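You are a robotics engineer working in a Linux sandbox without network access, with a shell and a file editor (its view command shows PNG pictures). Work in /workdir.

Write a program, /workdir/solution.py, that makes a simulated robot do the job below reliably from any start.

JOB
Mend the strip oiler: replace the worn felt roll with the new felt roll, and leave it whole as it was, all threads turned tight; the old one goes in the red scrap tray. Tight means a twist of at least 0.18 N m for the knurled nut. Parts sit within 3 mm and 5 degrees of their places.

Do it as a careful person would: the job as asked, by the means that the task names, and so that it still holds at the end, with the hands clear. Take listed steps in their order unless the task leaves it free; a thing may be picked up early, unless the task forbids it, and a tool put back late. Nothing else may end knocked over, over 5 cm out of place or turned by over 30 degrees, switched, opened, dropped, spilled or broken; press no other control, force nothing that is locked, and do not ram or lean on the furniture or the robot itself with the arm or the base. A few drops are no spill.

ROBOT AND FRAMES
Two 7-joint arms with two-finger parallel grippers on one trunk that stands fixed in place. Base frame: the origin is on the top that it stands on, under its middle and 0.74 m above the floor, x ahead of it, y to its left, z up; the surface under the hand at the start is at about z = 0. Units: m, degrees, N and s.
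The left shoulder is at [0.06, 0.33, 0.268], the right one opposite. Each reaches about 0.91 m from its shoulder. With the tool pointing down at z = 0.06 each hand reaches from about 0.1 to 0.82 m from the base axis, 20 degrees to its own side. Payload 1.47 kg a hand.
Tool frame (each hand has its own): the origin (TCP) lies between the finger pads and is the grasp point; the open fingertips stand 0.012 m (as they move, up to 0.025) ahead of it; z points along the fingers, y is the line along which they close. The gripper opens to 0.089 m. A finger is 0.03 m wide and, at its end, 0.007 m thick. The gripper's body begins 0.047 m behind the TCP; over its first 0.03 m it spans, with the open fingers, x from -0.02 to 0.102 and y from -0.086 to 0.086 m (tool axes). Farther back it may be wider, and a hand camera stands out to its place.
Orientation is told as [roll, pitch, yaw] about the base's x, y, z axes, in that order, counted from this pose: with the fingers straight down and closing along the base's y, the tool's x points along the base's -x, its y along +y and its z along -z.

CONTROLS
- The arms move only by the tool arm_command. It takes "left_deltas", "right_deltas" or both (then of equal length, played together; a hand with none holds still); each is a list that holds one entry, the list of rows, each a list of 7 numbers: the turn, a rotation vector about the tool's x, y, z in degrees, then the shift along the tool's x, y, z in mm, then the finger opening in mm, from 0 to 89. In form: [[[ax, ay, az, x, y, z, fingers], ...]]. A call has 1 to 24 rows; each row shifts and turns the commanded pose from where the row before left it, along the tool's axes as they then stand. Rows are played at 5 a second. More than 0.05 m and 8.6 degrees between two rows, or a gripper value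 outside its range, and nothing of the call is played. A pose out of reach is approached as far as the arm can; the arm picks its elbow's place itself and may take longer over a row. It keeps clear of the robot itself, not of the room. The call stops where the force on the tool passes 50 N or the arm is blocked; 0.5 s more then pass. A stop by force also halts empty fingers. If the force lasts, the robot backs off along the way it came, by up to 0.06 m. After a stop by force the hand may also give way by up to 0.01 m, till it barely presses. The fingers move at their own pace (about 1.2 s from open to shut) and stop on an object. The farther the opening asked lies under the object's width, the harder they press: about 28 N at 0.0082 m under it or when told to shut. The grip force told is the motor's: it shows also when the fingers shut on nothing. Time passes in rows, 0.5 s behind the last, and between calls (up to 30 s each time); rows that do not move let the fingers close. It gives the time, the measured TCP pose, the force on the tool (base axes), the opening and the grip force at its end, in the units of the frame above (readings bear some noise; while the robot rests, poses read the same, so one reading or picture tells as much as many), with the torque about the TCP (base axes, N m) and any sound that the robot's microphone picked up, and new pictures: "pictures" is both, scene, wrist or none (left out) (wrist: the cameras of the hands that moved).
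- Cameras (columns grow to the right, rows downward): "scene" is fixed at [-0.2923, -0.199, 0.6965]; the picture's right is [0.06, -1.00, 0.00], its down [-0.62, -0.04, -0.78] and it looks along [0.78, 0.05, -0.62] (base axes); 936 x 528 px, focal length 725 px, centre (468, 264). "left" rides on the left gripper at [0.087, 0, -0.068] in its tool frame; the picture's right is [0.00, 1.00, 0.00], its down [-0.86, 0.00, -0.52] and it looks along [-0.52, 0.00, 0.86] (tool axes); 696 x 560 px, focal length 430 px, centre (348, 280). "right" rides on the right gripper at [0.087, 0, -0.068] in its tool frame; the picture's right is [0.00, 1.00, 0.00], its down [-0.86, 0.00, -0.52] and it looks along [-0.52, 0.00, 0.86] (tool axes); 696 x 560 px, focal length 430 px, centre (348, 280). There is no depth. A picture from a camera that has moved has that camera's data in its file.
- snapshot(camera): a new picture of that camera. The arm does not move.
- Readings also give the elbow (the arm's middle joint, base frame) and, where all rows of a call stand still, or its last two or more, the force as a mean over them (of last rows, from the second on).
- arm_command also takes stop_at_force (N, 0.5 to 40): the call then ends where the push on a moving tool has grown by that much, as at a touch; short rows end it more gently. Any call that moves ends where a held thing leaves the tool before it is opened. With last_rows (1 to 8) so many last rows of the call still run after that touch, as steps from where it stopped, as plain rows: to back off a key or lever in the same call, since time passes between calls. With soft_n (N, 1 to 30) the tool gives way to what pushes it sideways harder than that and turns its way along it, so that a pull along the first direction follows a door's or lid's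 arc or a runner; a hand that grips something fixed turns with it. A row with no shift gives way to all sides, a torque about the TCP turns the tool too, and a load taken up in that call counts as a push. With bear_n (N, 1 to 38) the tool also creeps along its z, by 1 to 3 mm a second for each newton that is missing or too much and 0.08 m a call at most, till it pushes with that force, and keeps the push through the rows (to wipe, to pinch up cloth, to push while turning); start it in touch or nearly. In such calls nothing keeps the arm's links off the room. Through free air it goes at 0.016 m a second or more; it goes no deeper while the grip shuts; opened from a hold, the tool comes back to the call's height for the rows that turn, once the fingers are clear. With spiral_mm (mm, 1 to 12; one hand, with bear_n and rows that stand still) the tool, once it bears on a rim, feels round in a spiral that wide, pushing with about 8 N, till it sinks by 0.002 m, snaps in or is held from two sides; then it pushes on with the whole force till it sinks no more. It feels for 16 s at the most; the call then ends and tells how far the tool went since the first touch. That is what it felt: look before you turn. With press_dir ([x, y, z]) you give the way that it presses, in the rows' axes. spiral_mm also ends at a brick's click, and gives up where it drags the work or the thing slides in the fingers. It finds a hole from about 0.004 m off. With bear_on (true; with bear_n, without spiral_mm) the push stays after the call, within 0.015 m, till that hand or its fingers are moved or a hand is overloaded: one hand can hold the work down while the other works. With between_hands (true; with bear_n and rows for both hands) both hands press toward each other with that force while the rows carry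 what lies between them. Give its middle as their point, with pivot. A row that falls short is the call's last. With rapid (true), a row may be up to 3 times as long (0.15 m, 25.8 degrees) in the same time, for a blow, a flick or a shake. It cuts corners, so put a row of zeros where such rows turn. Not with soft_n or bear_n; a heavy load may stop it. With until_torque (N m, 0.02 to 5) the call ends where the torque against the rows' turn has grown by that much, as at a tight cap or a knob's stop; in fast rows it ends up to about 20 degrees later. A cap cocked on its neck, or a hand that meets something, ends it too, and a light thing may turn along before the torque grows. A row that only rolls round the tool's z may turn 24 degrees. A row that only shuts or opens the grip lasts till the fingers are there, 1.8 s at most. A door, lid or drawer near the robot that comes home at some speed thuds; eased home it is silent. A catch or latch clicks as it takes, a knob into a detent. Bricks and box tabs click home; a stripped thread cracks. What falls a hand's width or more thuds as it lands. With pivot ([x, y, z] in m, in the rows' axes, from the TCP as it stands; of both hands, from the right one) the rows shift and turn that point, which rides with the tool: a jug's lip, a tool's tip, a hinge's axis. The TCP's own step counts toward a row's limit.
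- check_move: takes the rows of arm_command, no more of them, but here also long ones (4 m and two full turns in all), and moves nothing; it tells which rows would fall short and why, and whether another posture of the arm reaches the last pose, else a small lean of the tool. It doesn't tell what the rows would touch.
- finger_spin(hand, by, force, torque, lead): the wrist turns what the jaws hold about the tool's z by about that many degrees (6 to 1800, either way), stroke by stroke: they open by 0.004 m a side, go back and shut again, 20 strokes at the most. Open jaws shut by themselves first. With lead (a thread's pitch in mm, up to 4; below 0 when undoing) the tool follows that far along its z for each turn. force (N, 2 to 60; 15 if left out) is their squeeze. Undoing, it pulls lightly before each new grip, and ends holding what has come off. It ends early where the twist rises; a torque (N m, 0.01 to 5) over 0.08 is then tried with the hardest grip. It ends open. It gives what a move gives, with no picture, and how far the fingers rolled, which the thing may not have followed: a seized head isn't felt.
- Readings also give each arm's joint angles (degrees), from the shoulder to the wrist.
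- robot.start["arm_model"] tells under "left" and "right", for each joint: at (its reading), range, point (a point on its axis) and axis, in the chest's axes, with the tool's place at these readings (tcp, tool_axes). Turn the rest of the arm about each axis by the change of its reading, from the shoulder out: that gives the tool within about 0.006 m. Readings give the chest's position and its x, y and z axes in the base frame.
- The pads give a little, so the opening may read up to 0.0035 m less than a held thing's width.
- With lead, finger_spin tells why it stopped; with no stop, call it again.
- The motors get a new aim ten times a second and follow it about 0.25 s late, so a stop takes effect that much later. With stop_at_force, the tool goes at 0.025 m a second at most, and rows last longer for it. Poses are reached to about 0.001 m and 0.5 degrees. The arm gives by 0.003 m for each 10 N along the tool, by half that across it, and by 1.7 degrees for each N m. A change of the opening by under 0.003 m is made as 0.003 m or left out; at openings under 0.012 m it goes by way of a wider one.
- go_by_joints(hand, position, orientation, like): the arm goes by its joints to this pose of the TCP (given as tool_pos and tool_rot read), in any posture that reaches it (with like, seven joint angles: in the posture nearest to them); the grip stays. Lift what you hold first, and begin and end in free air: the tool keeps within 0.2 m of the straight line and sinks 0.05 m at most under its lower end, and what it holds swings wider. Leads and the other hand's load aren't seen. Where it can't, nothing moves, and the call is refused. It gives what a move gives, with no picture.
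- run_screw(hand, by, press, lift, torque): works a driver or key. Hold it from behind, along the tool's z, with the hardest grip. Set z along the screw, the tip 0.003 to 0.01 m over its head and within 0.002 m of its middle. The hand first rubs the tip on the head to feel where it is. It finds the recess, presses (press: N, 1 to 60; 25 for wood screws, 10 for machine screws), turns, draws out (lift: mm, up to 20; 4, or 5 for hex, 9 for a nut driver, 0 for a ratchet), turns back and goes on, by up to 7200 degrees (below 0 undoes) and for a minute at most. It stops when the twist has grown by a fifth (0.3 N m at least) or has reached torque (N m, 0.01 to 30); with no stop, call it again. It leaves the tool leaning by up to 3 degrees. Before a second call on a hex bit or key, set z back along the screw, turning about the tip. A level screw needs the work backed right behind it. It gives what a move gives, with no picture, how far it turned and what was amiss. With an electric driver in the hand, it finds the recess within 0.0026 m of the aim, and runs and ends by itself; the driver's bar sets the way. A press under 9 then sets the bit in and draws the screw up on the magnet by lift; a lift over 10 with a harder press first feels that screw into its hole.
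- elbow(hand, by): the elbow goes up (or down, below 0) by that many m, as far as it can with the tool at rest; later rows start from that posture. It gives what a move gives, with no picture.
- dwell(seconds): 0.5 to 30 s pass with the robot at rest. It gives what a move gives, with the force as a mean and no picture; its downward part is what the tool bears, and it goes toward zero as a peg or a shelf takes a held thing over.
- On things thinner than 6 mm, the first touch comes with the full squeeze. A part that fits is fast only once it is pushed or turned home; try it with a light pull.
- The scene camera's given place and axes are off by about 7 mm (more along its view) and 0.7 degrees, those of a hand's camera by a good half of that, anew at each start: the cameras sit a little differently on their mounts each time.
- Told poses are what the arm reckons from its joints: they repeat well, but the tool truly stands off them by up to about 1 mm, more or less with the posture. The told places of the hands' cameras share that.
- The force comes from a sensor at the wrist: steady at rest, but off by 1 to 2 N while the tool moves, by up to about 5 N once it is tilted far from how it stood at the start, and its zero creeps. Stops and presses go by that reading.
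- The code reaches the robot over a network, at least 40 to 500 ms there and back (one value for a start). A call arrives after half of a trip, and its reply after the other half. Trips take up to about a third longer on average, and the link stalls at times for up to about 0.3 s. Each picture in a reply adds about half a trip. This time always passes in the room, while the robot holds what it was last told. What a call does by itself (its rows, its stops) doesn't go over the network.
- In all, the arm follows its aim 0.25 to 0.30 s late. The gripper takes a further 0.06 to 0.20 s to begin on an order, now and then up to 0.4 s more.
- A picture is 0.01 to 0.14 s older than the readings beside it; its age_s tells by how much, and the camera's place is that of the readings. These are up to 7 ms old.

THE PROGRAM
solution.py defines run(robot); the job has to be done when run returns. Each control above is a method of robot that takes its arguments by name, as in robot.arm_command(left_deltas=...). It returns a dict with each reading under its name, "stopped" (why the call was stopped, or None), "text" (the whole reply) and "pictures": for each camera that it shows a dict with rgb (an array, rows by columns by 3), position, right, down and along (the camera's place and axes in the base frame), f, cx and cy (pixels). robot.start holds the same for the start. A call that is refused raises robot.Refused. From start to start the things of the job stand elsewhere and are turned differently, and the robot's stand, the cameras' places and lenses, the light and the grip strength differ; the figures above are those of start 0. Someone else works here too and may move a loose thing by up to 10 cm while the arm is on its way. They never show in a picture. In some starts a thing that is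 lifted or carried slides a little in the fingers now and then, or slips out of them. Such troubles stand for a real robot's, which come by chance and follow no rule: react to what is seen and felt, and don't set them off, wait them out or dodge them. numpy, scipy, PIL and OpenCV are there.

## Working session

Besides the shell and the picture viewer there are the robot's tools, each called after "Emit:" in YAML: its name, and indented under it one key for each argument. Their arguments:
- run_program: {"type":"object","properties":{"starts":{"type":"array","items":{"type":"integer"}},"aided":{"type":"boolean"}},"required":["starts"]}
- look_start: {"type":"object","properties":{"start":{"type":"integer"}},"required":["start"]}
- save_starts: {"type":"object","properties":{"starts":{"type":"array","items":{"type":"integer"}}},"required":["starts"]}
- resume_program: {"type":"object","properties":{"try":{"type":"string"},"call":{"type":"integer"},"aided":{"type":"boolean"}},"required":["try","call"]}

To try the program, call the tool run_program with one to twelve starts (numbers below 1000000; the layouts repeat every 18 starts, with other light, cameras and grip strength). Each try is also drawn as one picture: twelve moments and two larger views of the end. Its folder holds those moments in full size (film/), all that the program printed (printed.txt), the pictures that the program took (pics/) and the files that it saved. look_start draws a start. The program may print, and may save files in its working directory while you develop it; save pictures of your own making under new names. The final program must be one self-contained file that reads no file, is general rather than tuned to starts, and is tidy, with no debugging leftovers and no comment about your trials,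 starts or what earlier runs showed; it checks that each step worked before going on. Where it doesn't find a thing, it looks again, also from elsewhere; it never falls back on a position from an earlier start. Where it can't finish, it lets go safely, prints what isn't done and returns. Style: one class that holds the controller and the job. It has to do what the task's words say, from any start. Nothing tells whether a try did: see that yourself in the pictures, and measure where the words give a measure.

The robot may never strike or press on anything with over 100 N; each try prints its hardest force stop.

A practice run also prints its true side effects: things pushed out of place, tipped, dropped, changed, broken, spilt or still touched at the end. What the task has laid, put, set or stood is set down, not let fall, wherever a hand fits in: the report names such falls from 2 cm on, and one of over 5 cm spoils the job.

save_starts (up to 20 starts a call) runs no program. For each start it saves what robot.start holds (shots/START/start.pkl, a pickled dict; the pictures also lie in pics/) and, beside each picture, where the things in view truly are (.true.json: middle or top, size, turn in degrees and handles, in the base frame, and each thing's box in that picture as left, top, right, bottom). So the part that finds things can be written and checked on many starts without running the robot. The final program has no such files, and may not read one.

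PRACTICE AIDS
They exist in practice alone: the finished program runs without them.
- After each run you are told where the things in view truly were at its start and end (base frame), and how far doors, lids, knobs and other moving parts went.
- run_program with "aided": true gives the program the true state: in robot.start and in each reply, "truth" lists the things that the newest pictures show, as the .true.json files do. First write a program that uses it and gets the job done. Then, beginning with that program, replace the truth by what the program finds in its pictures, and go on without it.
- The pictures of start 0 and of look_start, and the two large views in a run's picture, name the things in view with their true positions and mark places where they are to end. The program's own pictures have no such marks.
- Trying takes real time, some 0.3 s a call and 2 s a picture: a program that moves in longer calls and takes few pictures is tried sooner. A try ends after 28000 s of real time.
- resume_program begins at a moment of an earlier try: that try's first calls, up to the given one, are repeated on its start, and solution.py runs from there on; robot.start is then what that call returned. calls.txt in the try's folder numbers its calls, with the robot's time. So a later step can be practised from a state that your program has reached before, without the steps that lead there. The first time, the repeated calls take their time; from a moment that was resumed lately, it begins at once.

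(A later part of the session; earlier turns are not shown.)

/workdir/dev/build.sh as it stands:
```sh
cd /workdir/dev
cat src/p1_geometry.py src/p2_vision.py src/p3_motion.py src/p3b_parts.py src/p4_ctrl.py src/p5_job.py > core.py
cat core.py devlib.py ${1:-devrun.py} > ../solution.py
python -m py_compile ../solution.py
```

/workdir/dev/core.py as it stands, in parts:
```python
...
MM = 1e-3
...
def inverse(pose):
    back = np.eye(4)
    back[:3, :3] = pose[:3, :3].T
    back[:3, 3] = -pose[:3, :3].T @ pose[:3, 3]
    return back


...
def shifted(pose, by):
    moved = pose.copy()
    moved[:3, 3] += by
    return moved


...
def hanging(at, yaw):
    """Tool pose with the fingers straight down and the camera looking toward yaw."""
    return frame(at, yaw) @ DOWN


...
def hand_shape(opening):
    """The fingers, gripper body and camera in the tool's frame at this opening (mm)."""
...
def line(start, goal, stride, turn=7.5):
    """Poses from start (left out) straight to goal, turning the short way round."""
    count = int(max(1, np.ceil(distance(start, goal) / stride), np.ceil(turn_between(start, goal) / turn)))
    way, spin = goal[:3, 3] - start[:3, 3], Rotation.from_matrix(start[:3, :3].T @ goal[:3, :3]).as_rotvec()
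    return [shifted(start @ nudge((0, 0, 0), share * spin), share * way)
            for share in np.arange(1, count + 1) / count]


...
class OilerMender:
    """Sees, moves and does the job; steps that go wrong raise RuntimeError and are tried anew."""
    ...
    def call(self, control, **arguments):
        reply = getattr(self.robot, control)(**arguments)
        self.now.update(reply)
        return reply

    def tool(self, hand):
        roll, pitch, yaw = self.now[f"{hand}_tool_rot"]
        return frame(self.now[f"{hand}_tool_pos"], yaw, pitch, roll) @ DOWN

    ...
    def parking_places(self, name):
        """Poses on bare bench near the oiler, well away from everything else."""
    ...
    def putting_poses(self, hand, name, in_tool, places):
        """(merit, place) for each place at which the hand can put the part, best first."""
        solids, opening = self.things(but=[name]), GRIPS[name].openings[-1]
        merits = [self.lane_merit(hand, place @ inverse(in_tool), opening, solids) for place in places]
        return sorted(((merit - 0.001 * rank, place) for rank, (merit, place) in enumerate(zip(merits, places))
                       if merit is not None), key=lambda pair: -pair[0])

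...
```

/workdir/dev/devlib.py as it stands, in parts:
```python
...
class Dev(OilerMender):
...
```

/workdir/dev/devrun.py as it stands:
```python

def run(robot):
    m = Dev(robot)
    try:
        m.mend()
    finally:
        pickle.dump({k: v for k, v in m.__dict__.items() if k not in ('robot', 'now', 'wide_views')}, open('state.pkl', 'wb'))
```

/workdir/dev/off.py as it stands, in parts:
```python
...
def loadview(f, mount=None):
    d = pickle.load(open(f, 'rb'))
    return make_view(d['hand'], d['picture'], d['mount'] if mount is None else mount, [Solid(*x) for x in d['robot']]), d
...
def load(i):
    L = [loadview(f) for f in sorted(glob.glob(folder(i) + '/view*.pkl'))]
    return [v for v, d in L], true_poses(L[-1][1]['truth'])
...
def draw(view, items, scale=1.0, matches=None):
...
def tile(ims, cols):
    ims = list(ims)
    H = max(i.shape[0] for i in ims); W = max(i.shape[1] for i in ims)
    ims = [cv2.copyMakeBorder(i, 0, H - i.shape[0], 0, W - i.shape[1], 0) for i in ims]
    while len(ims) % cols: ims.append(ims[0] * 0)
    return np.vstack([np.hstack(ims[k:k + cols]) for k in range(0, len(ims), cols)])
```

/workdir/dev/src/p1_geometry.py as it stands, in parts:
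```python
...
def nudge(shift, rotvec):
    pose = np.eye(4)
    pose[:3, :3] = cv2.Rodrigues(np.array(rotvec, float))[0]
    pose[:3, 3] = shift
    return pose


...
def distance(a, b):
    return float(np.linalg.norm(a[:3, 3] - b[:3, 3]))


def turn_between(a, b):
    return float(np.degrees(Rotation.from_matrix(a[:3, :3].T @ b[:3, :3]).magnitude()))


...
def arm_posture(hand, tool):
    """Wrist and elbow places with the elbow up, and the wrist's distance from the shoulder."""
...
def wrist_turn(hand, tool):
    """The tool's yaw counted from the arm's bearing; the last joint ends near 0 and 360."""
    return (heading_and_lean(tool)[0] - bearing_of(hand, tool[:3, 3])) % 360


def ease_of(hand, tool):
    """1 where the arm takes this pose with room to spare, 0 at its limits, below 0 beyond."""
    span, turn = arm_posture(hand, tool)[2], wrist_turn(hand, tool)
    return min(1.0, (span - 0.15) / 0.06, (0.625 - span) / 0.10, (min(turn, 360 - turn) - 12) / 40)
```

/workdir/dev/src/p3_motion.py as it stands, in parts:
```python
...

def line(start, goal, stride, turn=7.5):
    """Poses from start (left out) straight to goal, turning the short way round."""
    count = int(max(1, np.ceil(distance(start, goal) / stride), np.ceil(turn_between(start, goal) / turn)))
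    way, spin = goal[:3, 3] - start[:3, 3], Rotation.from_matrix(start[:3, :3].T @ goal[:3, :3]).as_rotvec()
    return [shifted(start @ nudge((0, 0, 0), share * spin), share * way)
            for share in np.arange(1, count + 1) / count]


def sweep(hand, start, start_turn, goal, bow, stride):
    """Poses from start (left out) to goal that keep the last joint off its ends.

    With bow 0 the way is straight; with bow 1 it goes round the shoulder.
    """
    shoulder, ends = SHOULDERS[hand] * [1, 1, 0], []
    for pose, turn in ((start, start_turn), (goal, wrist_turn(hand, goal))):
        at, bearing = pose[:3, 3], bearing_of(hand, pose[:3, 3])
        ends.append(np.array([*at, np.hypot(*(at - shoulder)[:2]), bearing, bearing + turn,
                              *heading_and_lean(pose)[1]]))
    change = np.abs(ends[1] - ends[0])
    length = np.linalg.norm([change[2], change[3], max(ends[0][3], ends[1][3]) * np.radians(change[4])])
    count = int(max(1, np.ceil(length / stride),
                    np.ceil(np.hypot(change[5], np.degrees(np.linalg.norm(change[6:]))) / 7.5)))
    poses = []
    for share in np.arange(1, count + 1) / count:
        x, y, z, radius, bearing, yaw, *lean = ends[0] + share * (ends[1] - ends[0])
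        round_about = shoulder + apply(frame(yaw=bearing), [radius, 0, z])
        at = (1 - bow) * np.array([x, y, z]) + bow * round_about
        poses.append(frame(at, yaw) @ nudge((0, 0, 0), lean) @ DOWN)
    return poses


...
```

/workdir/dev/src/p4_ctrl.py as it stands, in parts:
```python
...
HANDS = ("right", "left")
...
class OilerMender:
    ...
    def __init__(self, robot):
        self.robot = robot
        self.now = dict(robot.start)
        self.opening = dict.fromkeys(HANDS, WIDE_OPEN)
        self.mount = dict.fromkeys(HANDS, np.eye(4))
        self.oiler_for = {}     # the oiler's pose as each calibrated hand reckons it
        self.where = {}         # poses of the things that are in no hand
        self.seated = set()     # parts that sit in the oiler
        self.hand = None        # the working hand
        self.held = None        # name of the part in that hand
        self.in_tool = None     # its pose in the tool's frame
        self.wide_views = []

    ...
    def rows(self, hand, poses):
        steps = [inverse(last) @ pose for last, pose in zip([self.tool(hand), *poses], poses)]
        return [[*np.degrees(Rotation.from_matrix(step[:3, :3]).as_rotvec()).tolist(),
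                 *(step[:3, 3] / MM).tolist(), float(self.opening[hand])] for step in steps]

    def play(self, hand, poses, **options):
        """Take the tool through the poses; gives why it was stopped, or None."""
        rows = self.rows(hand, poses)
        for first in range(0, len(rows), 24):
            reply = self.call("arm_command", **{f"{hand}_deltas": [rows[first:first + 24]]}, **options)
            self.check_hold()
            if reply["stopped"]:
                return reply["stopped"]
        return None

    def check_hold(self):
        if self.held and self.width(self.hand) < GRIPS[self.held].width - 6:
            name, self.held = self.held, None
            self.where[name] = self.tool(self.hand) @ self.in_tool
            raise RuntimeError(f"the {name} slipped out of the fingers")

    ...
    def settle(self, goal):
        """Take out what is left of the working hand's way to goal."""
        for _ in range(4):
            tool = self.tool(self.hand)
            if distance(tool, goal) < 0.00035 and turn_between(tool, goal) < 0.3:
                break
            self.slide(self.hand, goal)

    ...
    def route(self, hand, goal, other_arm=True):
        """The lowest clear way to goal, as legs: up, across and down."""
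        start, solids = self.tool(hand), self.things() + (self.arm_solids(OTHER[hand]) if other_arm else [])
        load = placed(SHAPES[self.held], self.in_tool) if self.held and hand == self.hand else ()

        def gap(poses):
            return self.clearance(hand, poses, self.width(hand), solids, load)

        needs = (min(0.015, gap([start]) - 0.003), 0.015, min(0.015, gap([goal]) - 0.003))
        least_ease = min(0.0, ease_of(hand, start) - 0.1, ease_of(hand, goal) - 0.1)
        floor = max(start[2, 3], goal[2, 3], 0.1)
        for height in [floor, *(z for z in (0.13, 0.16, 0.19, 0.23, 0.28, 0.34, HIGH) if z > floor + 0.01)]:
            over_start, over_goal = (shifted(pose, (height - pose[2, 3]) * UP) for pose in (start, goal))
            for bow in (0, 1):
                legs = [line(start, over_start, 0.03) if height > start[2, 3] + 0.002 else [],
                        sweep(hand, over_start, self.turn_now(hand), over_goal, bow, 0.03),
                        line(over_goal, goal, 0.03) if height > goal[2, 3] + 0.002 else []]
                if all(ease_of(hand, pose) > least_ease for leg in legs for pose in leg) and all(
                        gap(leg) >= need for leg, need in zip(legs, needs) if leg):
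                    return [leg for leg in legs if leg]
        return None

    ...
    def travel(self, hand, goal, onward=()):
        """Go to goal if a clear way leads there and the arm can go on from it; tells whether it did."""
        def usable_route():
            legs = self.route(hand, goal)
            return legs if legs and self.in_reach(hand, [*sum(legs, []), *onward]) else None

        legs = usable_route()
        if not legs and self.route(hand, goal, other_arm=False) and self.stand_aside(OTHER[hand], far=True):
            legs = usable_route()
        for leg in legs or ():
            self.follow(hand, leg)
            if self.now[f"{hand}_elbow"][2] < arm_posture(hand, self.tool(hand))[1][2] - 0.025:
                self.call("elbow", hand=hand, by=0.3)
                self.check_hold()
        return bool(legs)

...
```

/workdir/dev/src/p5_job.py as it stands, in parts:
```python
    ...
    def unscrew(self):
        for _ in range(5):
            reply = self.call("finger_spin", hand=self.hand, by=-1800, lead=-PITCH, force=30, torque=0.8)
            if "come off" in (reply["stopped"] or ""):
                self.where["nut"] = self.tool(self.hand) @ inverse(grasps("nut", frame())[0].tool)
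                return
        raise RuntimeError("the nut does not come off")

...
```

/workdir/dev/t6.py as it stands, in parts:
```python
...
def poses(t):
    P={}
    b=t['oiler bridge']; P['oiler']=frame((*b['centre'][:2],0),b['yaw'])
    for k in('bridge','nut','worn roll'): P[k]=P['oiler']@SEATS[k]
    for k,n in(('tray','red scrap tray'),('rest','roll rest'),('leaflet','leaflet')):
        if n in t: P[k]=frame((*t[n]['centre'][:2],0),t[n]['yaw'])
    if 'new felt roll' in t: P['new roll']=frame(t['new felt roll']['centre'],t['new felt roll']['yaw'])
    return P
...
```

```bash
cd /workdir/dev; tail -32 ../runs/013_start0/log.txt | cut -c1-330
```

```text
      fit rest v6 sup 0.91 n179 at [114.5  56.2   0. ] yaw -45.6 moved [ 0.8 -1.4  0. ] [ 0.   0.  -5.6]
      fit rest v6 sup 0.91 n179 at [114.5  56.2   0. ] yaw 134.4 moved [ 0.8 -1.4  0. ] [ 0.   0.  -5.6]
      fit rest v6 sup 0.90 n178 at [114.4  56.2   0. ] yaw -45.8 moved [ 0.8 -1.5  0. ] [ 0.   0.  24.2]
      fit rest v6 sup 0.90 n178 at [114.4  56.2   0. ] yaw 134.2 moved [ 0.8 -1.5  0. ] [ 0.   0.  24.2]
      fit new roll v6 sup 0.92 n185 at [256.7  56.5  18. ] yaw 49.4 moved [1.7 1.5 0. ] [ 0.   0.  -0.6]
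      fit new roll v6 sup 0.92 n185 at [256.7  56.5  18. ] yaw -130.6 moved [1.7 1.5 0. ] [ 0.   0.  -0.6]
      fit new roll v6 sup 0.93 n185 at [256.7  56.5  18. ] yaw -130.6 moved [1.7 1.5 0. ] [ 0.   0.  29.4]
      fit new roll v6 sup 0.93 n185 at [256.7  56.5  18. ] yaw 49.4 moved [1.7 1.5 0. ] [ 0.   0.  29.4]
>> take nut bench
   .42 t74.2 arm_co r n1  [0.2545, -0.1194, 0.2008] [0.0, -0.1, -2.5] F [0.3, -0.1, -0.3] M [0.01, 0.06, 0.0] w 0.0384 0.0 q [68, -38, -19, 153, -13, 64, -119]  
   .44 t76.2 arm_co r n6  [0.3198, -0.1228, 0.2009] [-0.2, 0.0, -45.7] F [0.6, -0.6, -0.3] M [0.11, 0.09, -0.03] w 0.0384 0.0 q [57, -26, -17, 146, -9, 60, -88]  
   .45 t77.1 arm_co r n1  [0.3188, -0.123, 0.1741] [-0.1, 0.0, -45.1] F [-0.1, -0.6, 0.3] M [0.09, 0.0, 0.0] w 0.0384 0.0 q [57, -24, -18, 149, -9, 55, -89]  
   .46 t77.9 arm_co r n1  [0.3197, -0.1231, 0.1743] [-0.1, 0.0, -45.7] F [0.2, -0.3, 0.3] M [0.06, 0.04, -0.01] w 0.0384 0.0 q [57, -24, -18, 149, -9, 55, -88]  
   .47 t79.0 arm_co r n1  [0.3194, -0.1221, 0.1733] [0.2, 0.0, -45.6] F [0.3, 0.0, -0.2] M [0.02, 0.05, 0.0] w 0.0384 0.1 q [57, -24, -18, 149, -9, 54, -88]  
   .48 t79.8 arm_co r n1  [0.3183, -0.1229, 0.1734] [0.3, 0.0, -45.6] F [0.1, -0.2, 0.2] M [0.04, 0.02, 0.0] w 0.0384 0.1 q [57, -25, -18, 149, -9, 54, -88]  
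   .49 t80.7 arm_co r n1  [0.3199, -0.1226, 0.1746] [-0.4, 0.0, -45.1] F [0.2, -0.3, 0.1] M [0.07, 0.03, 0.01] w 0.0384 0.0 q [57, -24, -18, 148, -9, 55, -89]  
   .50 t83.7 arm_co r n12 {'stop_at_force': 4.0} [0.3197, -0.1227, 0.1285] [0.1, 0.0, -45.6] F [0.6, -0.1, 0.0] M [0.03, 0.09, 0.0] w 0.0384 0.0 q [57, -19, -19, 153, -8, 45, -89]  
   .51 t84.5 arm_co r n1  [0.3198, -0.1226, 0.1296] [0.1, 0.0, -45.6] F [0.1, -0.2, -0.2] M [0.04, 0.01, 0.0] w 0.0384 0.0 q [57, -19, -19, 153, -8, 46, -89]  
   .52 t85.4 arm_co r n1  [0.3187, -0.1224, 0.1286] [0.1, 0.0, -45.6] F [0.6, -0.3, -0.1] M [0.06, 0.08, 0.0] w 0.0384 0.0 q [57, -19, -19, 153, -8, 45, -89]  
   .53 t86.2 arm_co r n1  [0.3201, -0.1236, 0.1286] [0.1, 0.0, -45.6] F [-0.1, -0.2, -0.1] M [0.04, -0.01, -0.01] w 0.0384 0.1 q [57, -19, -19, 153, -8, 45, -89]  
   .54 t87.1 arm_co r n1  [0.3186, -0.1227, 0.1287] [0.1, 0.0, -45.6] F [0.3, -0.1, 0.3] M [0.02, 0.05, 0.0] w 0.0384 0.1 q [57, -19, -19, 153, -8, 45, -89]  
>> unscrew
      TRUTH knurled nut [0.32, -0.122, 0.111] 66.0 0
   .55 t155.0 finger r n {'by': -1800, 'lead': -1.25, 'force': 30, 'torque': 0.8} [0.3189, -0.1228, 0.1318] [-0.6, 0.5, 65.4] F [0.4, 0.0, 0.0] M [0.01, 0.06, 0.0] w 0.0393 0.0 q [101, -36, -61, 150, -39, 57, -176]  {'fingers rolled': -830.0, 'strokes': 6}
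   .56 t218.3 finger r n {'by': -1800, 'lead': -1.25, 'force': 30, 'torque': 0.8} [0.3194, -0.122, 0.1339] [-0.8, -0.1, 65.8] F [0.2, 0.0, 0.4] M [0.02, 0.04, 0.02] w 0.0393 0.1 q [101, -38, -61, 150, -40, 57, -175]  {'fingers rolled': -720.0, 'strokes': 5}
      TRUTH knurled nut [0.32, -0.123, 0.12] 55.0 1
   .57 t278.9 finger r n {'by': -1800, 'lead': -1.25, 'force': 30, 'torque': 0.8} [0.3195, -0.1232, 0.1403] [0.0, -0.2, 56.2] F [0.7, 0.0, -0.6] M [0.02, 0.1, 0.0] w 0.026 27.7 q [93, -32, -54, 151, -32, 54, -172] it has come off its thread and is still held {'fingers rolled': -710.0, 'strokes': 5}
>> grip nut
   .58 t279.8 arm_co r n1  [0.3194, -0.1232, 0.1403] [0.0, -0.2, 56.2] F [0.6, 0.0, -0.6] M [0.01, 0.09, -0.01] w 0.026 28.2 q [93, -32, -54, 151, -32, 54, -172]  
   .59 t281.6 arm_co r n6  [0.3192, -0.1233, 0.1858] [0.0, -0.2, 56.2] F [0.2, 0.3, -0.9] M [-0.03, 0.03, 0.0] w 0.026 28.0 q [97, -42, -53, 146, -35, 67, -168]  
>> put bench
!! the right hand cannot put the nut down
```

```bash
cd /workdir/dev; cat > st.py <<'E'
exec(open('core.py').read()); import pickle,time,sys,glob,re
exec(open('off.py').read().split('\n',2)[2])
class R: pass
class U(pickle.Unpickler):
    def find_class(s,m,n): return globals()[n] if n in('Solid','View') else super().find_class(m,n)
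def restore(run):
    f=glob.glob(f'/workdir/runs/{run}*')[0]
    r=R(); r.start=pickle.load(open('/workdir/shots/0/start.pkl','rb'))
    m=OilerMender(r); m.__dict__.update(pickle.load(open(f+'/state.pkl','rb')))
    m.wide_views=[]
    for k in range(1,7):
        d=pickle.load(open(f'{f}/view{k:03d}.pkl','rb')); m.wide_views.append(loadview(f'{f}/view{k:03d}.pkl',m.mount[d['hand']])[0])
    return m,f
E
cat > t12.py <<'E'
exec(open('st.py').read())
m,f=restore('013')
P=m.parking_places('nut'); print([p[:3,3].round(3) for p in P[::4]]); print(m.in_tool.round(3))
print([(round(a,2),p[:3,3].round(3)) for a,p in m.putting_poses('right','nut',m.in_tool,P)][:4])
E
python t12.py
cat > exp.py <<'E'

def run(robot):
    m = Dev(robot)
    h='right'
    rng=np.random.default_rng(0)
    aim=m.tool(h)
    base=hanging((.33,-.3,.2),-45)
    def go(p,stride=.03):
        nonlocal aim
        P=line(aim,p,stride); steps=[inverse(a)@b for a,b in zip([aim,*P],P)]
        m.call('arm_command',right_deltas=[[[*np.degrees(Rotation.from_matrix(s[:3,:3]).as_rotvec()).tolist(),*(s[:3,3]/MM).tolist(),89.] for s in steps]])
        aim=p; t=m.tool(h)
        return ((t[:3,3]-p[:3,3])*1e3).round(1),np.degrees(Rotation.from_matrix(t[:3,:3]@p[:3,:3].T).as_rotvec()).round(1)
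    for k in range(4):
        print('A',*go(base),'B',*go(shifted(base,[0,0,-.03])),'C',*go(shifted(base,rng.normal(0,.02,3))))
    for k in range(10): print('x',k,*go(shifted(base,[.0003*k,0,0])))
    for k in range(6): print('z',k,*go(shifted(base,[0,0,-.003*k]),.001))
E
sed -i "s/if k not in ('robot', 'now', 'wide_views')}/if k not in ('robot', 'wide_views')}/" devrun.py
sh build.sh exp.py
```

```text
[array([ 0.344, -0.267,  0.008]), array([ 0.344, -0.287,  0.008]), array([ 0.344, -0.247,  0.008]), array([ 0.384, -0.187,  0.008]), array([ 0.364, -0.207,  0.008]), array([ 0.404, -0.167,  0.008])]
[[-1.     0.     0.    -0.   ]
 [ 0.     1.     0.    -0.   ]
 [ 0.     0.    -1.     0.021]
 [ 0.     0.     0.     1.   ]]
[(1.3, array([ 0.344, -0.267,  0.008])), (1.3, array([ 0.344, -0.267,  0.008])), (1.3, array([ 0.344, -0.267,  0.008])), (1.3, array([ 0.344, -0.287,  0.008]))]
```

Emit:
run_program:
  starts: [0]
  aided: true

```text
start 0: the program ran to its end; ended at 29 s after 28 calls; force stops 0; side effects: none; picture: runs/014_start0/film.png
truly, at the start (base frame, m): new felt roll middle [0.257, 0.056, 0.018], turned -131.0 degrees; oiler bridge middle [0.284, -0.087, 0.114], turned -45.0 degrees; knurled nut middle [0.32, -0.122, 0.108], turned -45.0 degrees; worn felt roll middle [0.284, -0.087, 0.069], turned -45.0 degrees; scrap top [0.513, -0.261, 0.004], turned -50.0 degrees; leaflet middle [0.454, 0.081, 0.133], turned -45.0 degrees; red scrap tray middle [0.513, -0.261, 0.015], turned -50.0 degrees; roll rest middle [0.115, 0.055, 0.017], turned -45.0 degrees
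truly, at the end (base frame, m): new felt roll middle [0.257, 0.056, 0.018], turned -131.0 degrees; oiler bridge middle [0.284, -0.087, 0.114], turned -45.0 degrees; knurled nut middle [0.32, -0.122, 0.108], turned -45.0 degrees; worn felt roll middle [0.284, -0.087, 0.069], turned -45.0 degrees; scrap top [0.513, -0.261, 0.004], turned -50.0 degrees; leaflet middle [0.454, 0.081, 0.133], turned -45.0 degrees; red scrap tray middle [0.513, -0.261, 0.015], turned -50.0 degrees; roll rest middle [0.115, 0.055, 0.017], turned -45.0 degrees
A [0.2 0.  0.2] [-0.3 -0.4 -0.3] B [-0.2  0.4 -0.1] [-0.3 -0.1 -0.1] C [-0.3  0.2  0.1] [-0.2 -0.4 -0.1]
A [ 0.7 -0.2  0.1] [-0.3 -0.3 -0.1] B [-0.1 -0.3 -0.1] [-0.2 -0.2 -0.2] C [ 0.1 -0.1 -0.2] [-0.2 -0.1 -0.1]
A [0.1 0.2 0. ] [-0.3  0.  -0.1] B [0.6 0.3 0.3] [-0.2  0.1 -0.1] C [ 0.4  0.7 -0.2] [-0.2  0.1 -0.1]
A [ 0.1  0.3 -0.2] [-0.1 -0.1 -0.1] B [ 0.1  0.5 -0.2] [-0.2  0.1 -0.1] C [ 0.2  0.5 -0.5] [-0.1 -0.1 -0.1]
x 0 [ 0.4  0.4 -0.9] [-0.3  0.1 -0.1]
x 1 [-0.1  0.5 -0.1] [-0.1  0.  -0.1]
x 2 [-0.4  0.5 -0.1] [-0.1  0.  -0.1]
x 3 [0.3 0.5 0.2] [-0.1  0.  -0.1]
x 4 [-0.1  0.5  0.2] [-0.1  0.  -0.1]
x 5 [-0.4  0.5  0.2] [-0.1  0.  -0.1]
x 6 [ 0.2  0.5 -0.1] [-0.2  0.1 -0.1]
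x 7 [-0.1  0.5  0. ] [-0.1  0.  -0.1]
x 8 [-0.4  0.5  0. ] [-0.1  0.  -0.1]
x 9 [-0.7  0.5  0. ] [-0.1  0.  -0.1]
z 0 [0.8 0.3 0. ] [-0.1  0.  -0.1]
z 1 [ 0.4  0.6 -0.3] [-0.1  0.  -0.1]
z 2 [-0.3  0.7 -0.8] [-0.1  0.  -0.1]
z 3 [ 0.1  0.2 -0.5] [-0.2  0.1 -0.1]
z 4 [ 0.4  0.6 -0.9] [-0.1  0.  -0.1]
z 5 [ 0.2  0.7 -1.5] [-0.1  0.  -0.1]
```

```bash
cd /workdir/dev; python - <<'E'
s=open('src/p1_geometry.py').read()
s=s.replace('''def ease_of(hand, tool):
    """1 where the arm takes this pose with room to spare, 0 at its limits, below 0 beyond."""
    span, turn = arm_posture(hand, tool)[2], wrist_turn(hand, tool)
    return min(1.0, (span - 0.15) / 0.06, (0.625 - span) / 0.10, (min(turn, 360 - turn) - 12) / 40)''','''def reach_ease(hand, tool):
    """1 where the arm reaches this pose with room to spare, 0 at its limits, below 0 beyond."""
    span = arm_posture(hand, tool)[2]
    return min(1.0, (span - 0.15) / 0.06, (0.625 - span) / 0.10)


def ease_of(hand, tool):
    """Like reach_ease, with the last joint's range counted too."""
    turn = wrist_turn(hand, tool)
    return min(reach_ease(hand, tool), (min(turn, 360 - turn) - 12) / 40)''')
open('src/p1_geometry.py','w').write(s)
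s=open('src/p3_motion.py').read()
s=s.replace('''def line(start, goal, stride, turn=7.5):
    """Poses from start (left out) straight to goal, turning the short way round."""
    count = int(max(1, np.ceil(distance(start, goal) / stride), np.ceil(turn_between(start, goal) / turn)))
    way, spin = goal[:3, 3] - start[:3, 3], Rotation.from_matrix(start[:3, :3].T @ goal[:3, :3]).as_rotvec()
    return [shifted(start @ nudge((0, 0, 0), share * spin), share * way)
            for share in np.arange(1, count + 1) / count]
''','''def part_way(start, goal, share):
    spin = Rotation.from_matrix(start[:3, :3].T @ goal[:3, :3]).as_rotvec()
    return shifted(start @ nudge((0, 0, 0), share * spin), share * (goal[:3, 3] - start[:3, 3]))


def line(start, goal, stride):
    """Poses from start (left out) straight to goal, turning the short way round."""
    count = int(max(1, np.ceil(distance(start, goal) / stride), np.ceil(turn_between(start, goal) / ROW_TURN)))
    return [part_way(start, goal, share) for share in np.arange(1, count + 1) / count]
''')
s=s.replace("/ 7.5)))","/ ROW_TURN)))").replace("def part_way","ROW_TURN = 7.0\n\n\ndef part_way")
open('src/p3_motion.py','w').write(s)
s=open('src/p4_ctrl.py').read()
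s=s.replace('''        self.mount = dict''','''        self.aim = {hand: self.tool(hand) for hand in HANDS}    # the commanded poses
        self.mount = dict''')
s=s.replace("zip([self.tool(hand), *poses], poses)","zip([self.aim[hand], *poses], poses)")
a=s.index("        rows = self.rows(hand, poses)\n"); b=s.index("    def check_hold")
s=s[:a]+'''        for first in range(0, len(poses), 24):
            some = poses[first:first + 24]
            reply = self.call("arm_command", **{f"{hand}_deltas": [self.rows(hand, some)]}, **options)
            # Rows count from the commanded pose, which the readings show only with some scatter.
            tool = self.tool(hand)
            astray = reply["stopped"] or distance(tool, some[-1]) > 0.002 or turn_between(tool, some[-1]) > 1.2
            self.aim[hand] = tool if astray else part_way(some[-1], tool, 0.35)
            self.check_hold()
            if reply["stopped"]:
                return reply["stopped"]
        return None

    def use(self, control, hand, **arguments):
        """Call a control that moves the arm in a way of its own."""
        reply = self.call(control, hand=hand, **arguments)
        self.aim[hand] = self.tool(hand)
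        return reply

'''+s[b:]
s=s.replace('''        for _ in range(4):
            tool = self.tool(self.hand)
            if distance(tool, goal) < 0.00035 and turn_between(tool, goal) < 0.3:''','''        for _ in range(3):
            tool = self.tool(self.hand)
            if distance(tool, goal) < 0.0007 and turn_between(tool, goal) < 0.5:''')
s=s.replace('self.call("elbow", hand=hand, by=0.3)','self.use("elbow", hand, by=0.3)')
s=s.replace("least_ease = min(0.0, ease_of(hand, start) - 0.1, ease_of(hand, goal) - 0.1)","least_ease = min(0.0, reach_ease(hand, start) - 0.1, reach_ease(hand, goal) - 0.1)").replace("if all(ease_of(hand, pose) > least_ease","if all(reach_ease(hand, pose) > least_ease")
open('src/p4_ctrl.py','w').write(s)
s=open('src/p5_job.py').read()
s=s.replace('self.call("finger_spin", hand=self.hand,','self.use("finger_spin", self.hand,')
open('src/p5_job.py','w').write(s)
E
sed -i "s/if k not in ('robot', 'wide_views')}/if k not in ('robot', 'wide_views')}/" devrun.py; sh build.sh
```

```text
(no output)
```

Emit:
run_program:
  starts: [0]
  aided: true

```text
start 0: the program crashed; ended at 412 s after 137 calls; force stops 0; side effects: so new is still touched; picture: runs/015_start0/film.png
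truly, at the start (base frame, m): new felt roll middle [0.257, 0.056, 0.018], turned -131.0 degrees; oiler bridge middle [0.284, -0.087, 0.114], turned -45.0 degrees; knurled nut middle [0.32, -0.122, 0.108], turned -45.0 degrees; worn felt roll middle [0.284, -0.087, 0.069], turned -45.0 degrees; scrap top [0.513, -0.261, 0.004], turned -50.0 degrees; leaflet middle [0.454, 0.081, 0.133], turned -45.0 degrees; red scrap tray middle [0.513, -0.261, 0.015], turned -50.0 degrees; roll rest middle [0.115, 0.055, 0.017], turned -45.0 degrees
truly, at the end (base frame, m): new felt roll middle [0.282, -0.085, 0.102], turned -45.0 degrees; oiler bridge middle [0.385, -0.387, 0.024], turned 135.0 degrees; knurled nut middle [0.343, -0.265, 0.008], turned -48.0 degrees; worn felt roll middle [0.515, -0.265, 0.022], turned -51.0 degrees; scrap top [0.513, -0.261, 0.004], turned -50.0 degrees; leaflet middle [0.454, 0.081, 0.133], turned -45.0 degrees; roll rest middle [0.115, 0.055, 0.017], turned -45.0 degrees; red scrap tray middle [0.513, -0.261, 0.015], turned -50.0 degrees
nut bench True -0.0017657046590732195
bridge bench True 0.0005469962523097435
worn roll tray True -0.0034186860813923137
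new roll seat True 0.032233038583650106
Traceback (most recent call last):
  File "solution.py", line 1271, in run
    m.mend()
    ~~~~~~^^
  File "solution.py", line 1198, in mend
    self.move(name, purpose)
    ~~~~~~~~~^^^^^^^^^^^^^^^
  File "solution.py", line 1192, in move
    self.put(purpose)
    ~~~~~~~~^^^^^^^^^
  File "solution.py", line 1260, in g
    try: return f(s, *a, **k)
                ~^^^^^^^^^^^^
  File "solution.py", line 1160, in put
    raise RuntimeError(f"the {name} did not come to rest in its place")
RuntimeError: the new roll did not come to rest in its place
```

```bash
cd /workdir/dev; sed -n '/take nut bench/,$p' ../runs/015_start0/log.txt | sed 's/ q \[.*\] / /' | cut -c1-210
```

```text
>> take nut bench
   .42 t80.7 arm_co r n1  [0.2549, -0.1201, 0.2016] [0.1, -0.2, -2.5] F [0.1, -0.1, 0.0] M [0.03, 0.01, 0.0] w 0.0384 0.0  
   .44 t82.9 arm_co r n7  [0.3193, -0.1228, 0.202] [-0.2, 0.0, -45.4] F [0.0, 0.1, 0.2] M [0.0, 0.01, 0.0] w 0.0384 0.1  
   .45 t83.7 arm_co r n1  [0.3201, -0.1233, 0.1739] [-0.3, 0.0, -45.3] F [0.3, -0.1, 0.0] M [0.04, 0.06, 0.0] w 0.0384 0.0  
   .46 t84.5 arm_co r n1  [0.3193, -0.1232, 0.1745] [-0.2, 0.0, -45.3] F [0.1, -0.2, 0.3] M [0.04, 0.01, 0.0] w 0.0384 0.1  
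   .47 t85.4 arm_co r n1  [0.319, -0.1221, 0.1733] [0.1, -0.3, -45.9] F [0.1, -0.2, 0.1] M [0.03, 0.01, 0.01] w 0.0384 0.0  
   .48 t86.2 arm_co r n1  [0.3192, -0.1222, 0.1743] [0.2, -0.3, -45.3] F [0.2, -0.2, 0.0] M [0.04, 0.05, 0.0] w 0.0384 0.1  
   .49 t89.3 arm_co r n12 {'stop_at_force': 4.0} [0.3198, -0.1224, 0.1288] [-0.3, 0.0, -45.4] F [0.1, -0.2, 0.3] M [0.06, 0.01, -0.01] w 0.0384 0.1  
>> unscrew
      TRUTH knurled nut [0.32, -0.122, 0.111] 65.0 0
   .50 t156.9 finger r n {'by': -1800, 'lead': -1.25, 'force': 30, 'torque': 0.8} [0.3192, -0.1221, 0.1312] [-0.7, 0.2, 65.4] F [0.1, -0.2, 0.0] M [0.05, 0.02, 0.0] w 0.0393 0.1  {'fingers rolled': -830.0, 'str
   .51 t219.0 finger r n {'by': -1800, 'lead': -1.25, 'force': 30, 'torque': 0.8} [0.3192, -0.1223, 0.1335] [-0.8, 0.2, 65.6] F [0.2, 0.2, -0.1] M [-0.02, 0.03, 0.0] w 0.0393 0.1  {'fingers rolled': -720.0, 'st
      TRUTH knurled nut [0.32, -0.123, 0.121] 63.0 2
   .52 t278.8 finger r n {'by': -1800, 'lead': -1.25, 'force': 30, 'torque': 0.8} [0.3195, -0.1229, 0.141] [-1.0, 0.6, 66.1] F [0.7, -0.1, -0.6] M [0.02, 0.11, -0.01] w 0.026 27.9 it has come off its thread and
>> grip nut
   .53 t279.6 arm_co r n1  [0.3195, -0.123, 0.1409] [-1.0, 0.6, 66.1] F [0.7, 0.2, -0.7] M [-0.02, 0.09, -0.01] w 0.026 28.0  
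   .54 t281.5 arm_co r n6  [0.3186, -0.122, 0.186] [-1.0, 0.5, 66.1] F [0.4, 0.3, -0.7] M [-0.04, 0.05, 0.01] w 0.026 28.2  
>> put bench
   .56 t286.0 arm_co r n16  [0.3439, -0.2662, 0.1863] [-0.1, -0.1, -45.4] F [0.4, 0.2, -0.4] M [-0.02, 0.06, 0.0] w 0.026 28.0  
   .57 t287.3 elbow r n {'by': 0.3} [0.344, -0.2666, 0.1859] [-0.1, -0.1, -45.3] F [0.4, 0.2, -0.8] M [-0.01, 0.06, 0.01] w 0.026 27.9  
   .58 t288.8 arm_co r n4  [0.344, -0.2672, 0.0737] [-0.1, -0.1, -45.3] F [0.4, -0.1, -0.3] M [0.02, 0.06, 0.01] w 0.026 28.1  
>> see_in_hand
   .59 view 11
      fit nut v1 sup 1.00 n56 at [ 345.8 -269.2   52. ] yaw -44.6 moved [ 1.7 -1.9 -1. ] [1.1 1.  0.7]
   .60 t290.2 arm_co r n2  [0.3418, -0.264, 0.0418] [0.3, -1.2, -45.3] F [0.3, -0.5, -0.7] M [0.09, 0.06, 0.01] w 0.026 28.4  
   .61 t291.0 arm_co r n1  [0.342, -0.2653, 0.0417] [0.0, -1.6, -45.3] F [0.4, 0.0, -0.6] M [0.0, 0.07, 0.01] w 0.026 28.4  
   .62 t294.0 arm_co r n13 {'stop_at_force': 4.0} [0.3418, -0.2645, 0.0279] [0.0, -1.6, -45.3] F [0.5, -0.4, 0.2] M [0.03, 0.06, 0.01] w 0.026 28.0 stopped in row 12 (right hand): the force on the tool changed 
>> let_go False
   .63 t295.3 arm_co r n1  [0.3418, -0.2645, 0.0279] [0.0, -1.6, -45.3] F [0.6, -0.2, 0.0] M [0.04, 0.09, 0.01] w 0.0381 0.1  
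   .64 t296.9 arm_co r n5  [0.3412, -0.2637, 0.0732] [0.1, -1.6, -45.3] F [0.5, -0.3, -0.3] M [0.05, 0.07, 0.0] w 0.0381 0.0  
>> take bridge bench
   .65 t298.5 arm_co r n1  [0.3412, -0.264, 0.0729] [0.0, -1.6, -45.3] F [0.5, -0.5, -0.3] M [0.1, 0.07, 0.0] w 0.0461 0.1  
   .67 t300.1 arm_co r n4  [0.341, -0.2645, 0.1763] [0.2, -1.6, -45.2] F [0.6, -0.1, -0.3] M [0.02, 0.08, 0.0] w 0.0461 0.1  
   .68 t302.2 arm_co r n7  [0.2845, -0.0872, 0.1754] [0.0, -0.2, -45.5] F [0.5, -0.1, 0.2] M [0.03, 0.07, 0.01] w 0.0461 0.1  
   .69 t305.2 arm_co r n12 {'stop_at_force': 4.0} [0.285, -0.0873, 0.1313] [-0.3, 0.3, -45.5] F [0.6, -0.1, -0.1] M [0.02, 0.09, 0.01] w 0.0461 0.1  
   .70 t306.1 arm_co r n1  [0.2851, -0.0872, 0.1316] [-0.3, 0.3, -45.5] F [0.4, -0.1, 0.0] M [0.03, 0.06, 0.01] w 0.0461 0.2  
   .71 t306.9 arm_co r n1  [0.2852, -0.0871, 0.1306] [0.1, -0.1, -45.5] F [0.3, -0.1, 0.0] M [0.03, 0.04, 0.01] w 0.0461 0.1  
   .72 t307.8 arm_co r n1  [0.2851, -0.0871, 0.1305] [0.1, -0.1, -45.5] F [0.2, -0.3, -0.1] M [0.07, 0.02, 0.02] w 0.0461 0.0  
>> grip bridge
   .73 t309.2 arm_co r n1  [0.284, -0.0872, 0.1303] [0.1, -0.1, -45.5] F [-0.2, -1.4, 2.4] M [-0.01, -0.19, -0.03] w 0.0284 28.5  
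   .74 t311.1 arm_co r n6  [0.2841, -0.0874, 0.1751] [0.1, -0.1, -45.5] F [0.2, -0.3, -2.4] M [0.05, 0.04, 0.02] w 0.0284 27.7  
>> put bench
   .76 t317.2 arm_co r n24  [0.3768, -0.3636, 0.1748] [0.0, -0.2, 148.5] F [0.0, -0.1, -2.2] M [0.02, 0.01, 0.01] w 0.0284 27.8  
   .77 t318.2 arm_co r n2  [0.3842, -0.387, 0.1751] [0.0, -0.4, 134.6] F [0.5, -0.2, -2.1] M [0.04, 0.08, 0.01] w 0.0284 28.1  
   .78 t319.5 arm_co r n3  [0.3851, -0.387, 0.0853] [0.1, 0.2, 134.2] F [0.6, -0.3, -2.3] M [0.06, 0.09, 0.0] w 0.0284 28.3  
>> see_in_hand
   .79 view 12
      fit bridge v1 sup 0.89 n170 at [ 384.8 -387.2   50. ] yaw 134.3 moved [-0.1  0.1  0. ] [0.  0.3 0.1]
   .80 t320.9 arm_co r n2  [0.3845, -0.3872, 0.0524] [0.2, 0.1, 134.2] F [0.3, 0.0, -2.2] M [0.02, 0.03, 0.0] w 0.0284 28.1  
   .81 t323.9 arm_co r n13 {'stop_at_force': 4.0} [0.385, -0.3873, 0.0408] [0.2, 0.1, 134.2] F [0.1, -0.4, -2.1] M [0.08, 0.02, 0.01] w 0.0284 27.8 stopped in row 12 (right hand): the force on the tool changed 
>> let_go False
   .82 t325.1 arm_co r n1  [0.3851, -0.3873, 0.0408] [0.2, 0.1, 134.2] F [0.5, -0.3, -0.3] M [0.05, 0.08, 0.0] w 0.0376 0.1  
   .83 t326.8 arm_co r n5  [0.3847, -0.3872, 0.0855] [-0.1, 0.1, 134.6] F [0.5, -0.7, -0.2] M [0.11, 0.09, 0.01] w 0.0376 0.1  
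>> take worn roll tray
   .84 t328.3 arm_co r n1  [0.3849, -0.3872, 0.0854] [-0.1, 0.0, 134.6] F [0.5, -0.4, -0.2] M [0.06, 0.08, 0.01] w 0.0517 0.2  
   .86 t329.6 arm_co r n2  [0.3849, -0.387, 0.1282] [-0.2, 0.1, 134.6] F [0.4, -0.4, -0.6] M [0.07, 0.06, 0.01] w 0.0517 0.0  
   .87 t332.6 arm_co r n12  [0.2826, -0.0873, 0.1292] [-0.1, 0.2, 134.6] F [0.4, -0.2, -0.5] M [0.04, 0.07, 0.01] w 0.0517 0.1  
   .88 t333.5 arm_co r n1  [0.2831, -0.0877, 0.1291] [-0.1, 0.0, 134.6] F [0.4, -0.1, -0.3] M [0.03, 0.06, 0.0] w 0.0517 0.0  
   .89 t334.3 arm_co r n1  [0.2843, -0.0876, 0.1294] [-0.1, 0.0, 134.6] F [0.4, 0.0, -0.4] M [0.02, 0.06, 0.01] w 0.0517 0.1  
   .90 t335.2 arm_co r n1  [0.284, -0.0876, 0.1282] [-0.1, 0.0, 134.6] F [0.2, -0.1, -0.3] M [0.04, 0.03, 0.02] w 0.0517 0.1  
   .91 t338.2 arm_co r n12 {'stop_at_force': 4.0} [0.284, -0.0872, 0.0839] [-0.1, 0.1, 134.6] F [0.4, 0.0, 0.3] M [0.02, 0.06, 0.01] w 0.0517 0.1  
   .92 t339.1 arm_co r n1  [0.284, -0.0874, 0.0838] [-0.1, 0.1, 134.6] F [0.2, -0.2, 0.3] M [0.04, 0.03, 0.01] w 0.0517 0.1  
   .93 t339.9 arm_co r n1  [0.2839, -0.0873, 0.0829] [-0.1, 0.1, 134.6] F [0.3, 0.0, 0.2] M [0.02, 0.05, 0.02] w 0.0517 0.0  
>> grip worn roll
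   .94 t341.3 arm_co r n1  [0.2836, -0.0871, 0.0838] [0.1, -0.1, 134.7] F [1.2, 0.7, 0.0] M [0.01, 0.07, 0.05] w 0.0355 27.9  
   .95 t343.2 arm_co r n6  [0.284, -0.0874, 0.1286] [0.1, -0.1, 134.7] F [0.3, -0.2, -1.4] M [0.04, 0.05, 0.01] w 0.0355 27.5  
>> put tray
   .97 t344.9 arm_co r n3  [0.2833, -0.0877, 0.1903] [0.3, -0.5, 135.2] F [0.0, -0.2, -1.2] M [0.06, 0.01, 0.0] w 0.0355 28.2  
   .98 t348.1 arm_co r n12  [0.512, -0.2622, 0.1887] [0.1, -0.2, 129.5] F [0.3, -0.2, -1.4] M [0.05, 0.06, 0.01] w 0.0355 27.7  
   .99 t349.7 arm_co r n4  [0.5119, -0.261, 0.0814] [0.0, -0.2, 129.5] F [0.4, -0.2, -1.2] M [0.06, 0.06, 0.02] w 0.0355 28.1  
>> see_in_hand
   .100 view 13
      fit worn roll v1 sup 0.51 n123 at [ 509.4 -257.4   62.7] yaw 130.1 moved [-3.2  3.5 -3.9] [0.9 0.9 0.7]
   .101 t350.9 arm_co r n1  [0.5154, -0.2646, 0.0529] [0.0, 1.0, 128.9] F [0.6, -0.4, -0.6] M [0.07, 0.06, 0.0] w 0.0355 28.1  
   .102 t351.8 arm_co r n1  [0.515, -0.2651, 0.0521] [-0.1, 1.1, 128.9] F [0.3, -0.3, -1.2] M [0.06, 0.04, 0.02] w 0.0355 27.7  
   .103 t352.6 arm_co r n1  [0.5138, -0.2653, 0.0528] [-0.1, 1.1, 128.9] F [0.3, -0.1, -1.1] M [0.04, 0.04, 0.01] w 0.0355 28.1  
   .104 t355.9 arm_co r n12 {'stop_at_force': 4.0} [0.5146, -0.2651, 0.0374] [0.0, 1.1, 128.9] F [0.1, -0.5, 0.2] M [0.1, 0.1, 0.02] w 0.0355 27.7 stopped in row 12 (right hand): the force on the tool changed b
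>> let_go False
   .105 t357.1 arm_co r n1  [0.5146, -0.2652, 0.0374] [0.0, 1.1, 128.9] F [0.3, -0.3, -0.3] M [0.06, 0.05, 0.01] w 0.044 0.0  
   .106 t358.7 arm_co r n5  [0.5142, -0.2641, 0.0824] [-0.1, 1.0, 128.9] F [0.4, -0.1, -0.6] M [0.02, 0.07, 0.01] w 0.044 0.0  
>> take new roll seat
>> locate new roll
   .107 t364.5 arm_co r n1  [0.5141, -0.2641, 0.082] [0.0, 1.0, 128.9] F [0.4, -0.3, -0.6] M [0.06, 0.07, 0.01] w 0.0887 0.1  
   .109 t366.1 arm_co r n4  [0.5136, -0.2631, 0.1745] [-0.1, 1.1, 128.9] F [0.3, -0.2, -0.2] M [0.04, 0.05, 0.01] w 0.0887 0.0  
   .110 t369.4 arm_co r n13  [0.2976, 0.0353, 0.1728] [0.2, 0.1, 153.3] F [0.5, 0.0, -0.2] M [0.01, 0.09, 0.01] w 0.0887 0.1  
   .111 view 14
   .113 t373.1 arm_co r n13  [0.2786, 0.0986, 0.1749] [0.0, 0.0, -116.9] F [0.4, -0.3, -0.1] M [0.07, 0.08, 0.01] w 0.0887 0.0  
   .114 view 15
   .116 t376.7 arm_co r n13  [0.2149, 0.0779, 0.1757] [0.1, -0.1, -26.9] F [0.4, -0.3, -0.5] M [0.06, 0.06, 0.01] w 0.0887 0.1  
   .117 view 16
      fit new roll v3 sup 0.98 n204 at [256.6  55.2  18. ] yaw 49.5 moved [3.  1.7 0. ] [ 0.   0.  -0.5]
      fit new roll v3 sup 0.98 n204 at [256.6  55.2  18. ] yaw -130.5 moved [3.  1.7 0. ] [ 0.   0.  -0.5]
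      fit new roll v3 sup 0.98 n208 at [256.9  55.5  18. ] yaw 49.5 moved [ 0.3 -0.9  0. ] [ 0.   0.  29.5]
      fit new roll v3 sup 0.98 n208 at [256.9  55.5  18. ] yaw -130.5 moved [ 0.3 -0.9  0. ] [ 0.   0.  29.5]
      fit new roll v3 sup 0.75 n204 at [256.3  54.8  17.9] yaw 49.4 moved [-0.3 -0.4 -0.1] [ 2.4  2.4 -0.1]
   .118 t387.0 arm_co r n1  [0.2151, 0.0779, 0.1756] [0.1, -0.1, -27.1] F [0.4, -0.5, -0.6] M [0.09, 0.07, 0.02] w 0.0517 0.0  
   .120 t390.8 arm_co r n15  [0.2497, 0.0467, 0.175] [-0.1, 9.9, -130.8] F [0.3, 0.2, -0.3] M [-0.01, 0.05, 0.01] w 0.0517 0.1  
   .121 t392.3 arm_co r n4  [0.2502, 0.0469, 0.0761] [0.0, 9.9, -130.6] F [0.2, -0.3, -0.3] M [0.07, 0.03, 0.01] w 0.0517 0.0  
   .122 view 17
      fit new roll v1 sup 0.77 n109 at [256.1  54.1  17.9] yaw 49.3 moved [-0.2 -0.7  0. ] [ 0.  -0.  -0.1]
   .123 t395.7 arm_co r n12 {'stop_at_force': 4.0} [0.2553, 0.0524, 0.0322] [0.0, 9.9, -130.6] F [0.2, -0.1, -0.1] M [0.03, 0.03, 0.01] w 0.0517 0.1  
   .124 t396.5 arm_co r n1  [0.2554, 0.0523, 0.0324] [0.0, 9.9, -130.6] F [0.5, 0.1, -0.2] M [0.01, 0.06, 0.02] w 0.0517 0.1  
   .125 t397.4 arm_co r n1  [0.2553, 0.0534, 0.0323] [0.0, 9.9, -130.6] F [0.4, 0.1, -0.3] M [0.02, 0.05, 0.01] w 0.0517 0.1  
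   .126 t398.2 arm_co r n1  [0.2554, 0.0533, 0.0323] [0.0, 9.9, -130.6] F [0.4, -0.3, 0.1] M [0.06, 0.07, 0.02] w 0.0517 0.1  
>> grip new roll
   .127 t399.6 arm_co r n1  [0.2549, 0.0533, 0.0324] [0.0, 9.9, -130.6] F [0.8, -0.2, -0.4] M [0.03, 0.12, 0.02] w 0.036 28.0  
   .128 t401.5 arm_co r n6  [0.2499, 0.0467, 0.0765] [0.0, 9.9, -130.7] F [0.4, -0.3, -1.1] M [0.07, 0.04, 0.02] w 0.036 27.8  
>> put seat
   .130 t403.3 arm_co r n3  [0.2487, 0.0464, 0.1601] [0.0, 9.9, -130.6] F [0.4, -0.4, -1.6] M [0.1, 0.04, 0.02] w 0.036 27.8  
   .131 t406.6 arm_co r n13  [0.285, -0.0889, 0.1594] [0.2, 9.5, -45.6] F [0.6, -0.2, -1.5] M [0.05, 0.11, 0.02] w 0.036 27.7  
   .132 t407.6 arm_co r n2  [0.2855, -0.0886, 0.1284] [0.2, 9.5, -45.6] F [0.4, -0.5, -1.2] M [0.1, 0.06, 0.02] w 0.036 27.9  
>> see_in_hand
   .133 view 18
      fit new roll v1 sup 0.54 n112 at [284.8 -88.7 112.9] yaw -46.5 moved [ 0.6 -1.6 -1. ] [ 4.1  3.8 -0.9]
   .134 t408.8 arm_co r n1  [0.284, -0.0859, 0.1163] [-0.1, 4.6, -44.3] F [-2.0, -2.7, 4.9] M [0.17, 0.18, 0.13] w 0.036 28.2  
   .135 t409.6 arm_co r n1  [0.2839, -0.0857, 0.1166] [0.0, 4.2, -44.2] F [-2.2, -2.5, 6.0] M [0.2, 0.21, 0.1] w 0.036 27.8  
   .136 t410.5 arm_co r n1  [0.2838, -0.0858, 0.1165] [0.2, 4.3, -44.3] F [-3.5, -5.1, 10.8] M [0.22, 0.37, 0.22] w 0.036 27.9  
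   .137 t411.6 arm_co r n24 {'stop_at_force': 4.0} [0.2836, -0.0859, 0.1167] [0.3, 4.0, -44.6] F [-1.2, -1.0, 1.7] M [0.12, 0.11, 0.06] w 0.036 28.6 stopped in row 3 (right hand): the force on the tool changed 
!! the new roll did not come to rest in its place
```

```bash
cd /workdir/dev; cat > t13.py <<'E'
exec(open('st.py').read())
f=glob.glob(f'/workdir/runs/{sys.argv[1]}*')[0]
ims=[]
for k in sys.argv[2:]:
    v,d=loadview(f'{f}/view{int(k):03d}.pkl')
    name=d['held']; P=d['tool']@d['in_tool']
    im=draw(v,[(name,P,(255,255,0)),(hand_shape(d['width'])[6:],d['tool'],(0,0,255))],2)
    ims.append(im[330:1120,300:1100])
cv2.imwrite('../view/a.png',tile(ims,2))
E
python t13.py 015 11 12 13 18
```

```text
(no output)
```

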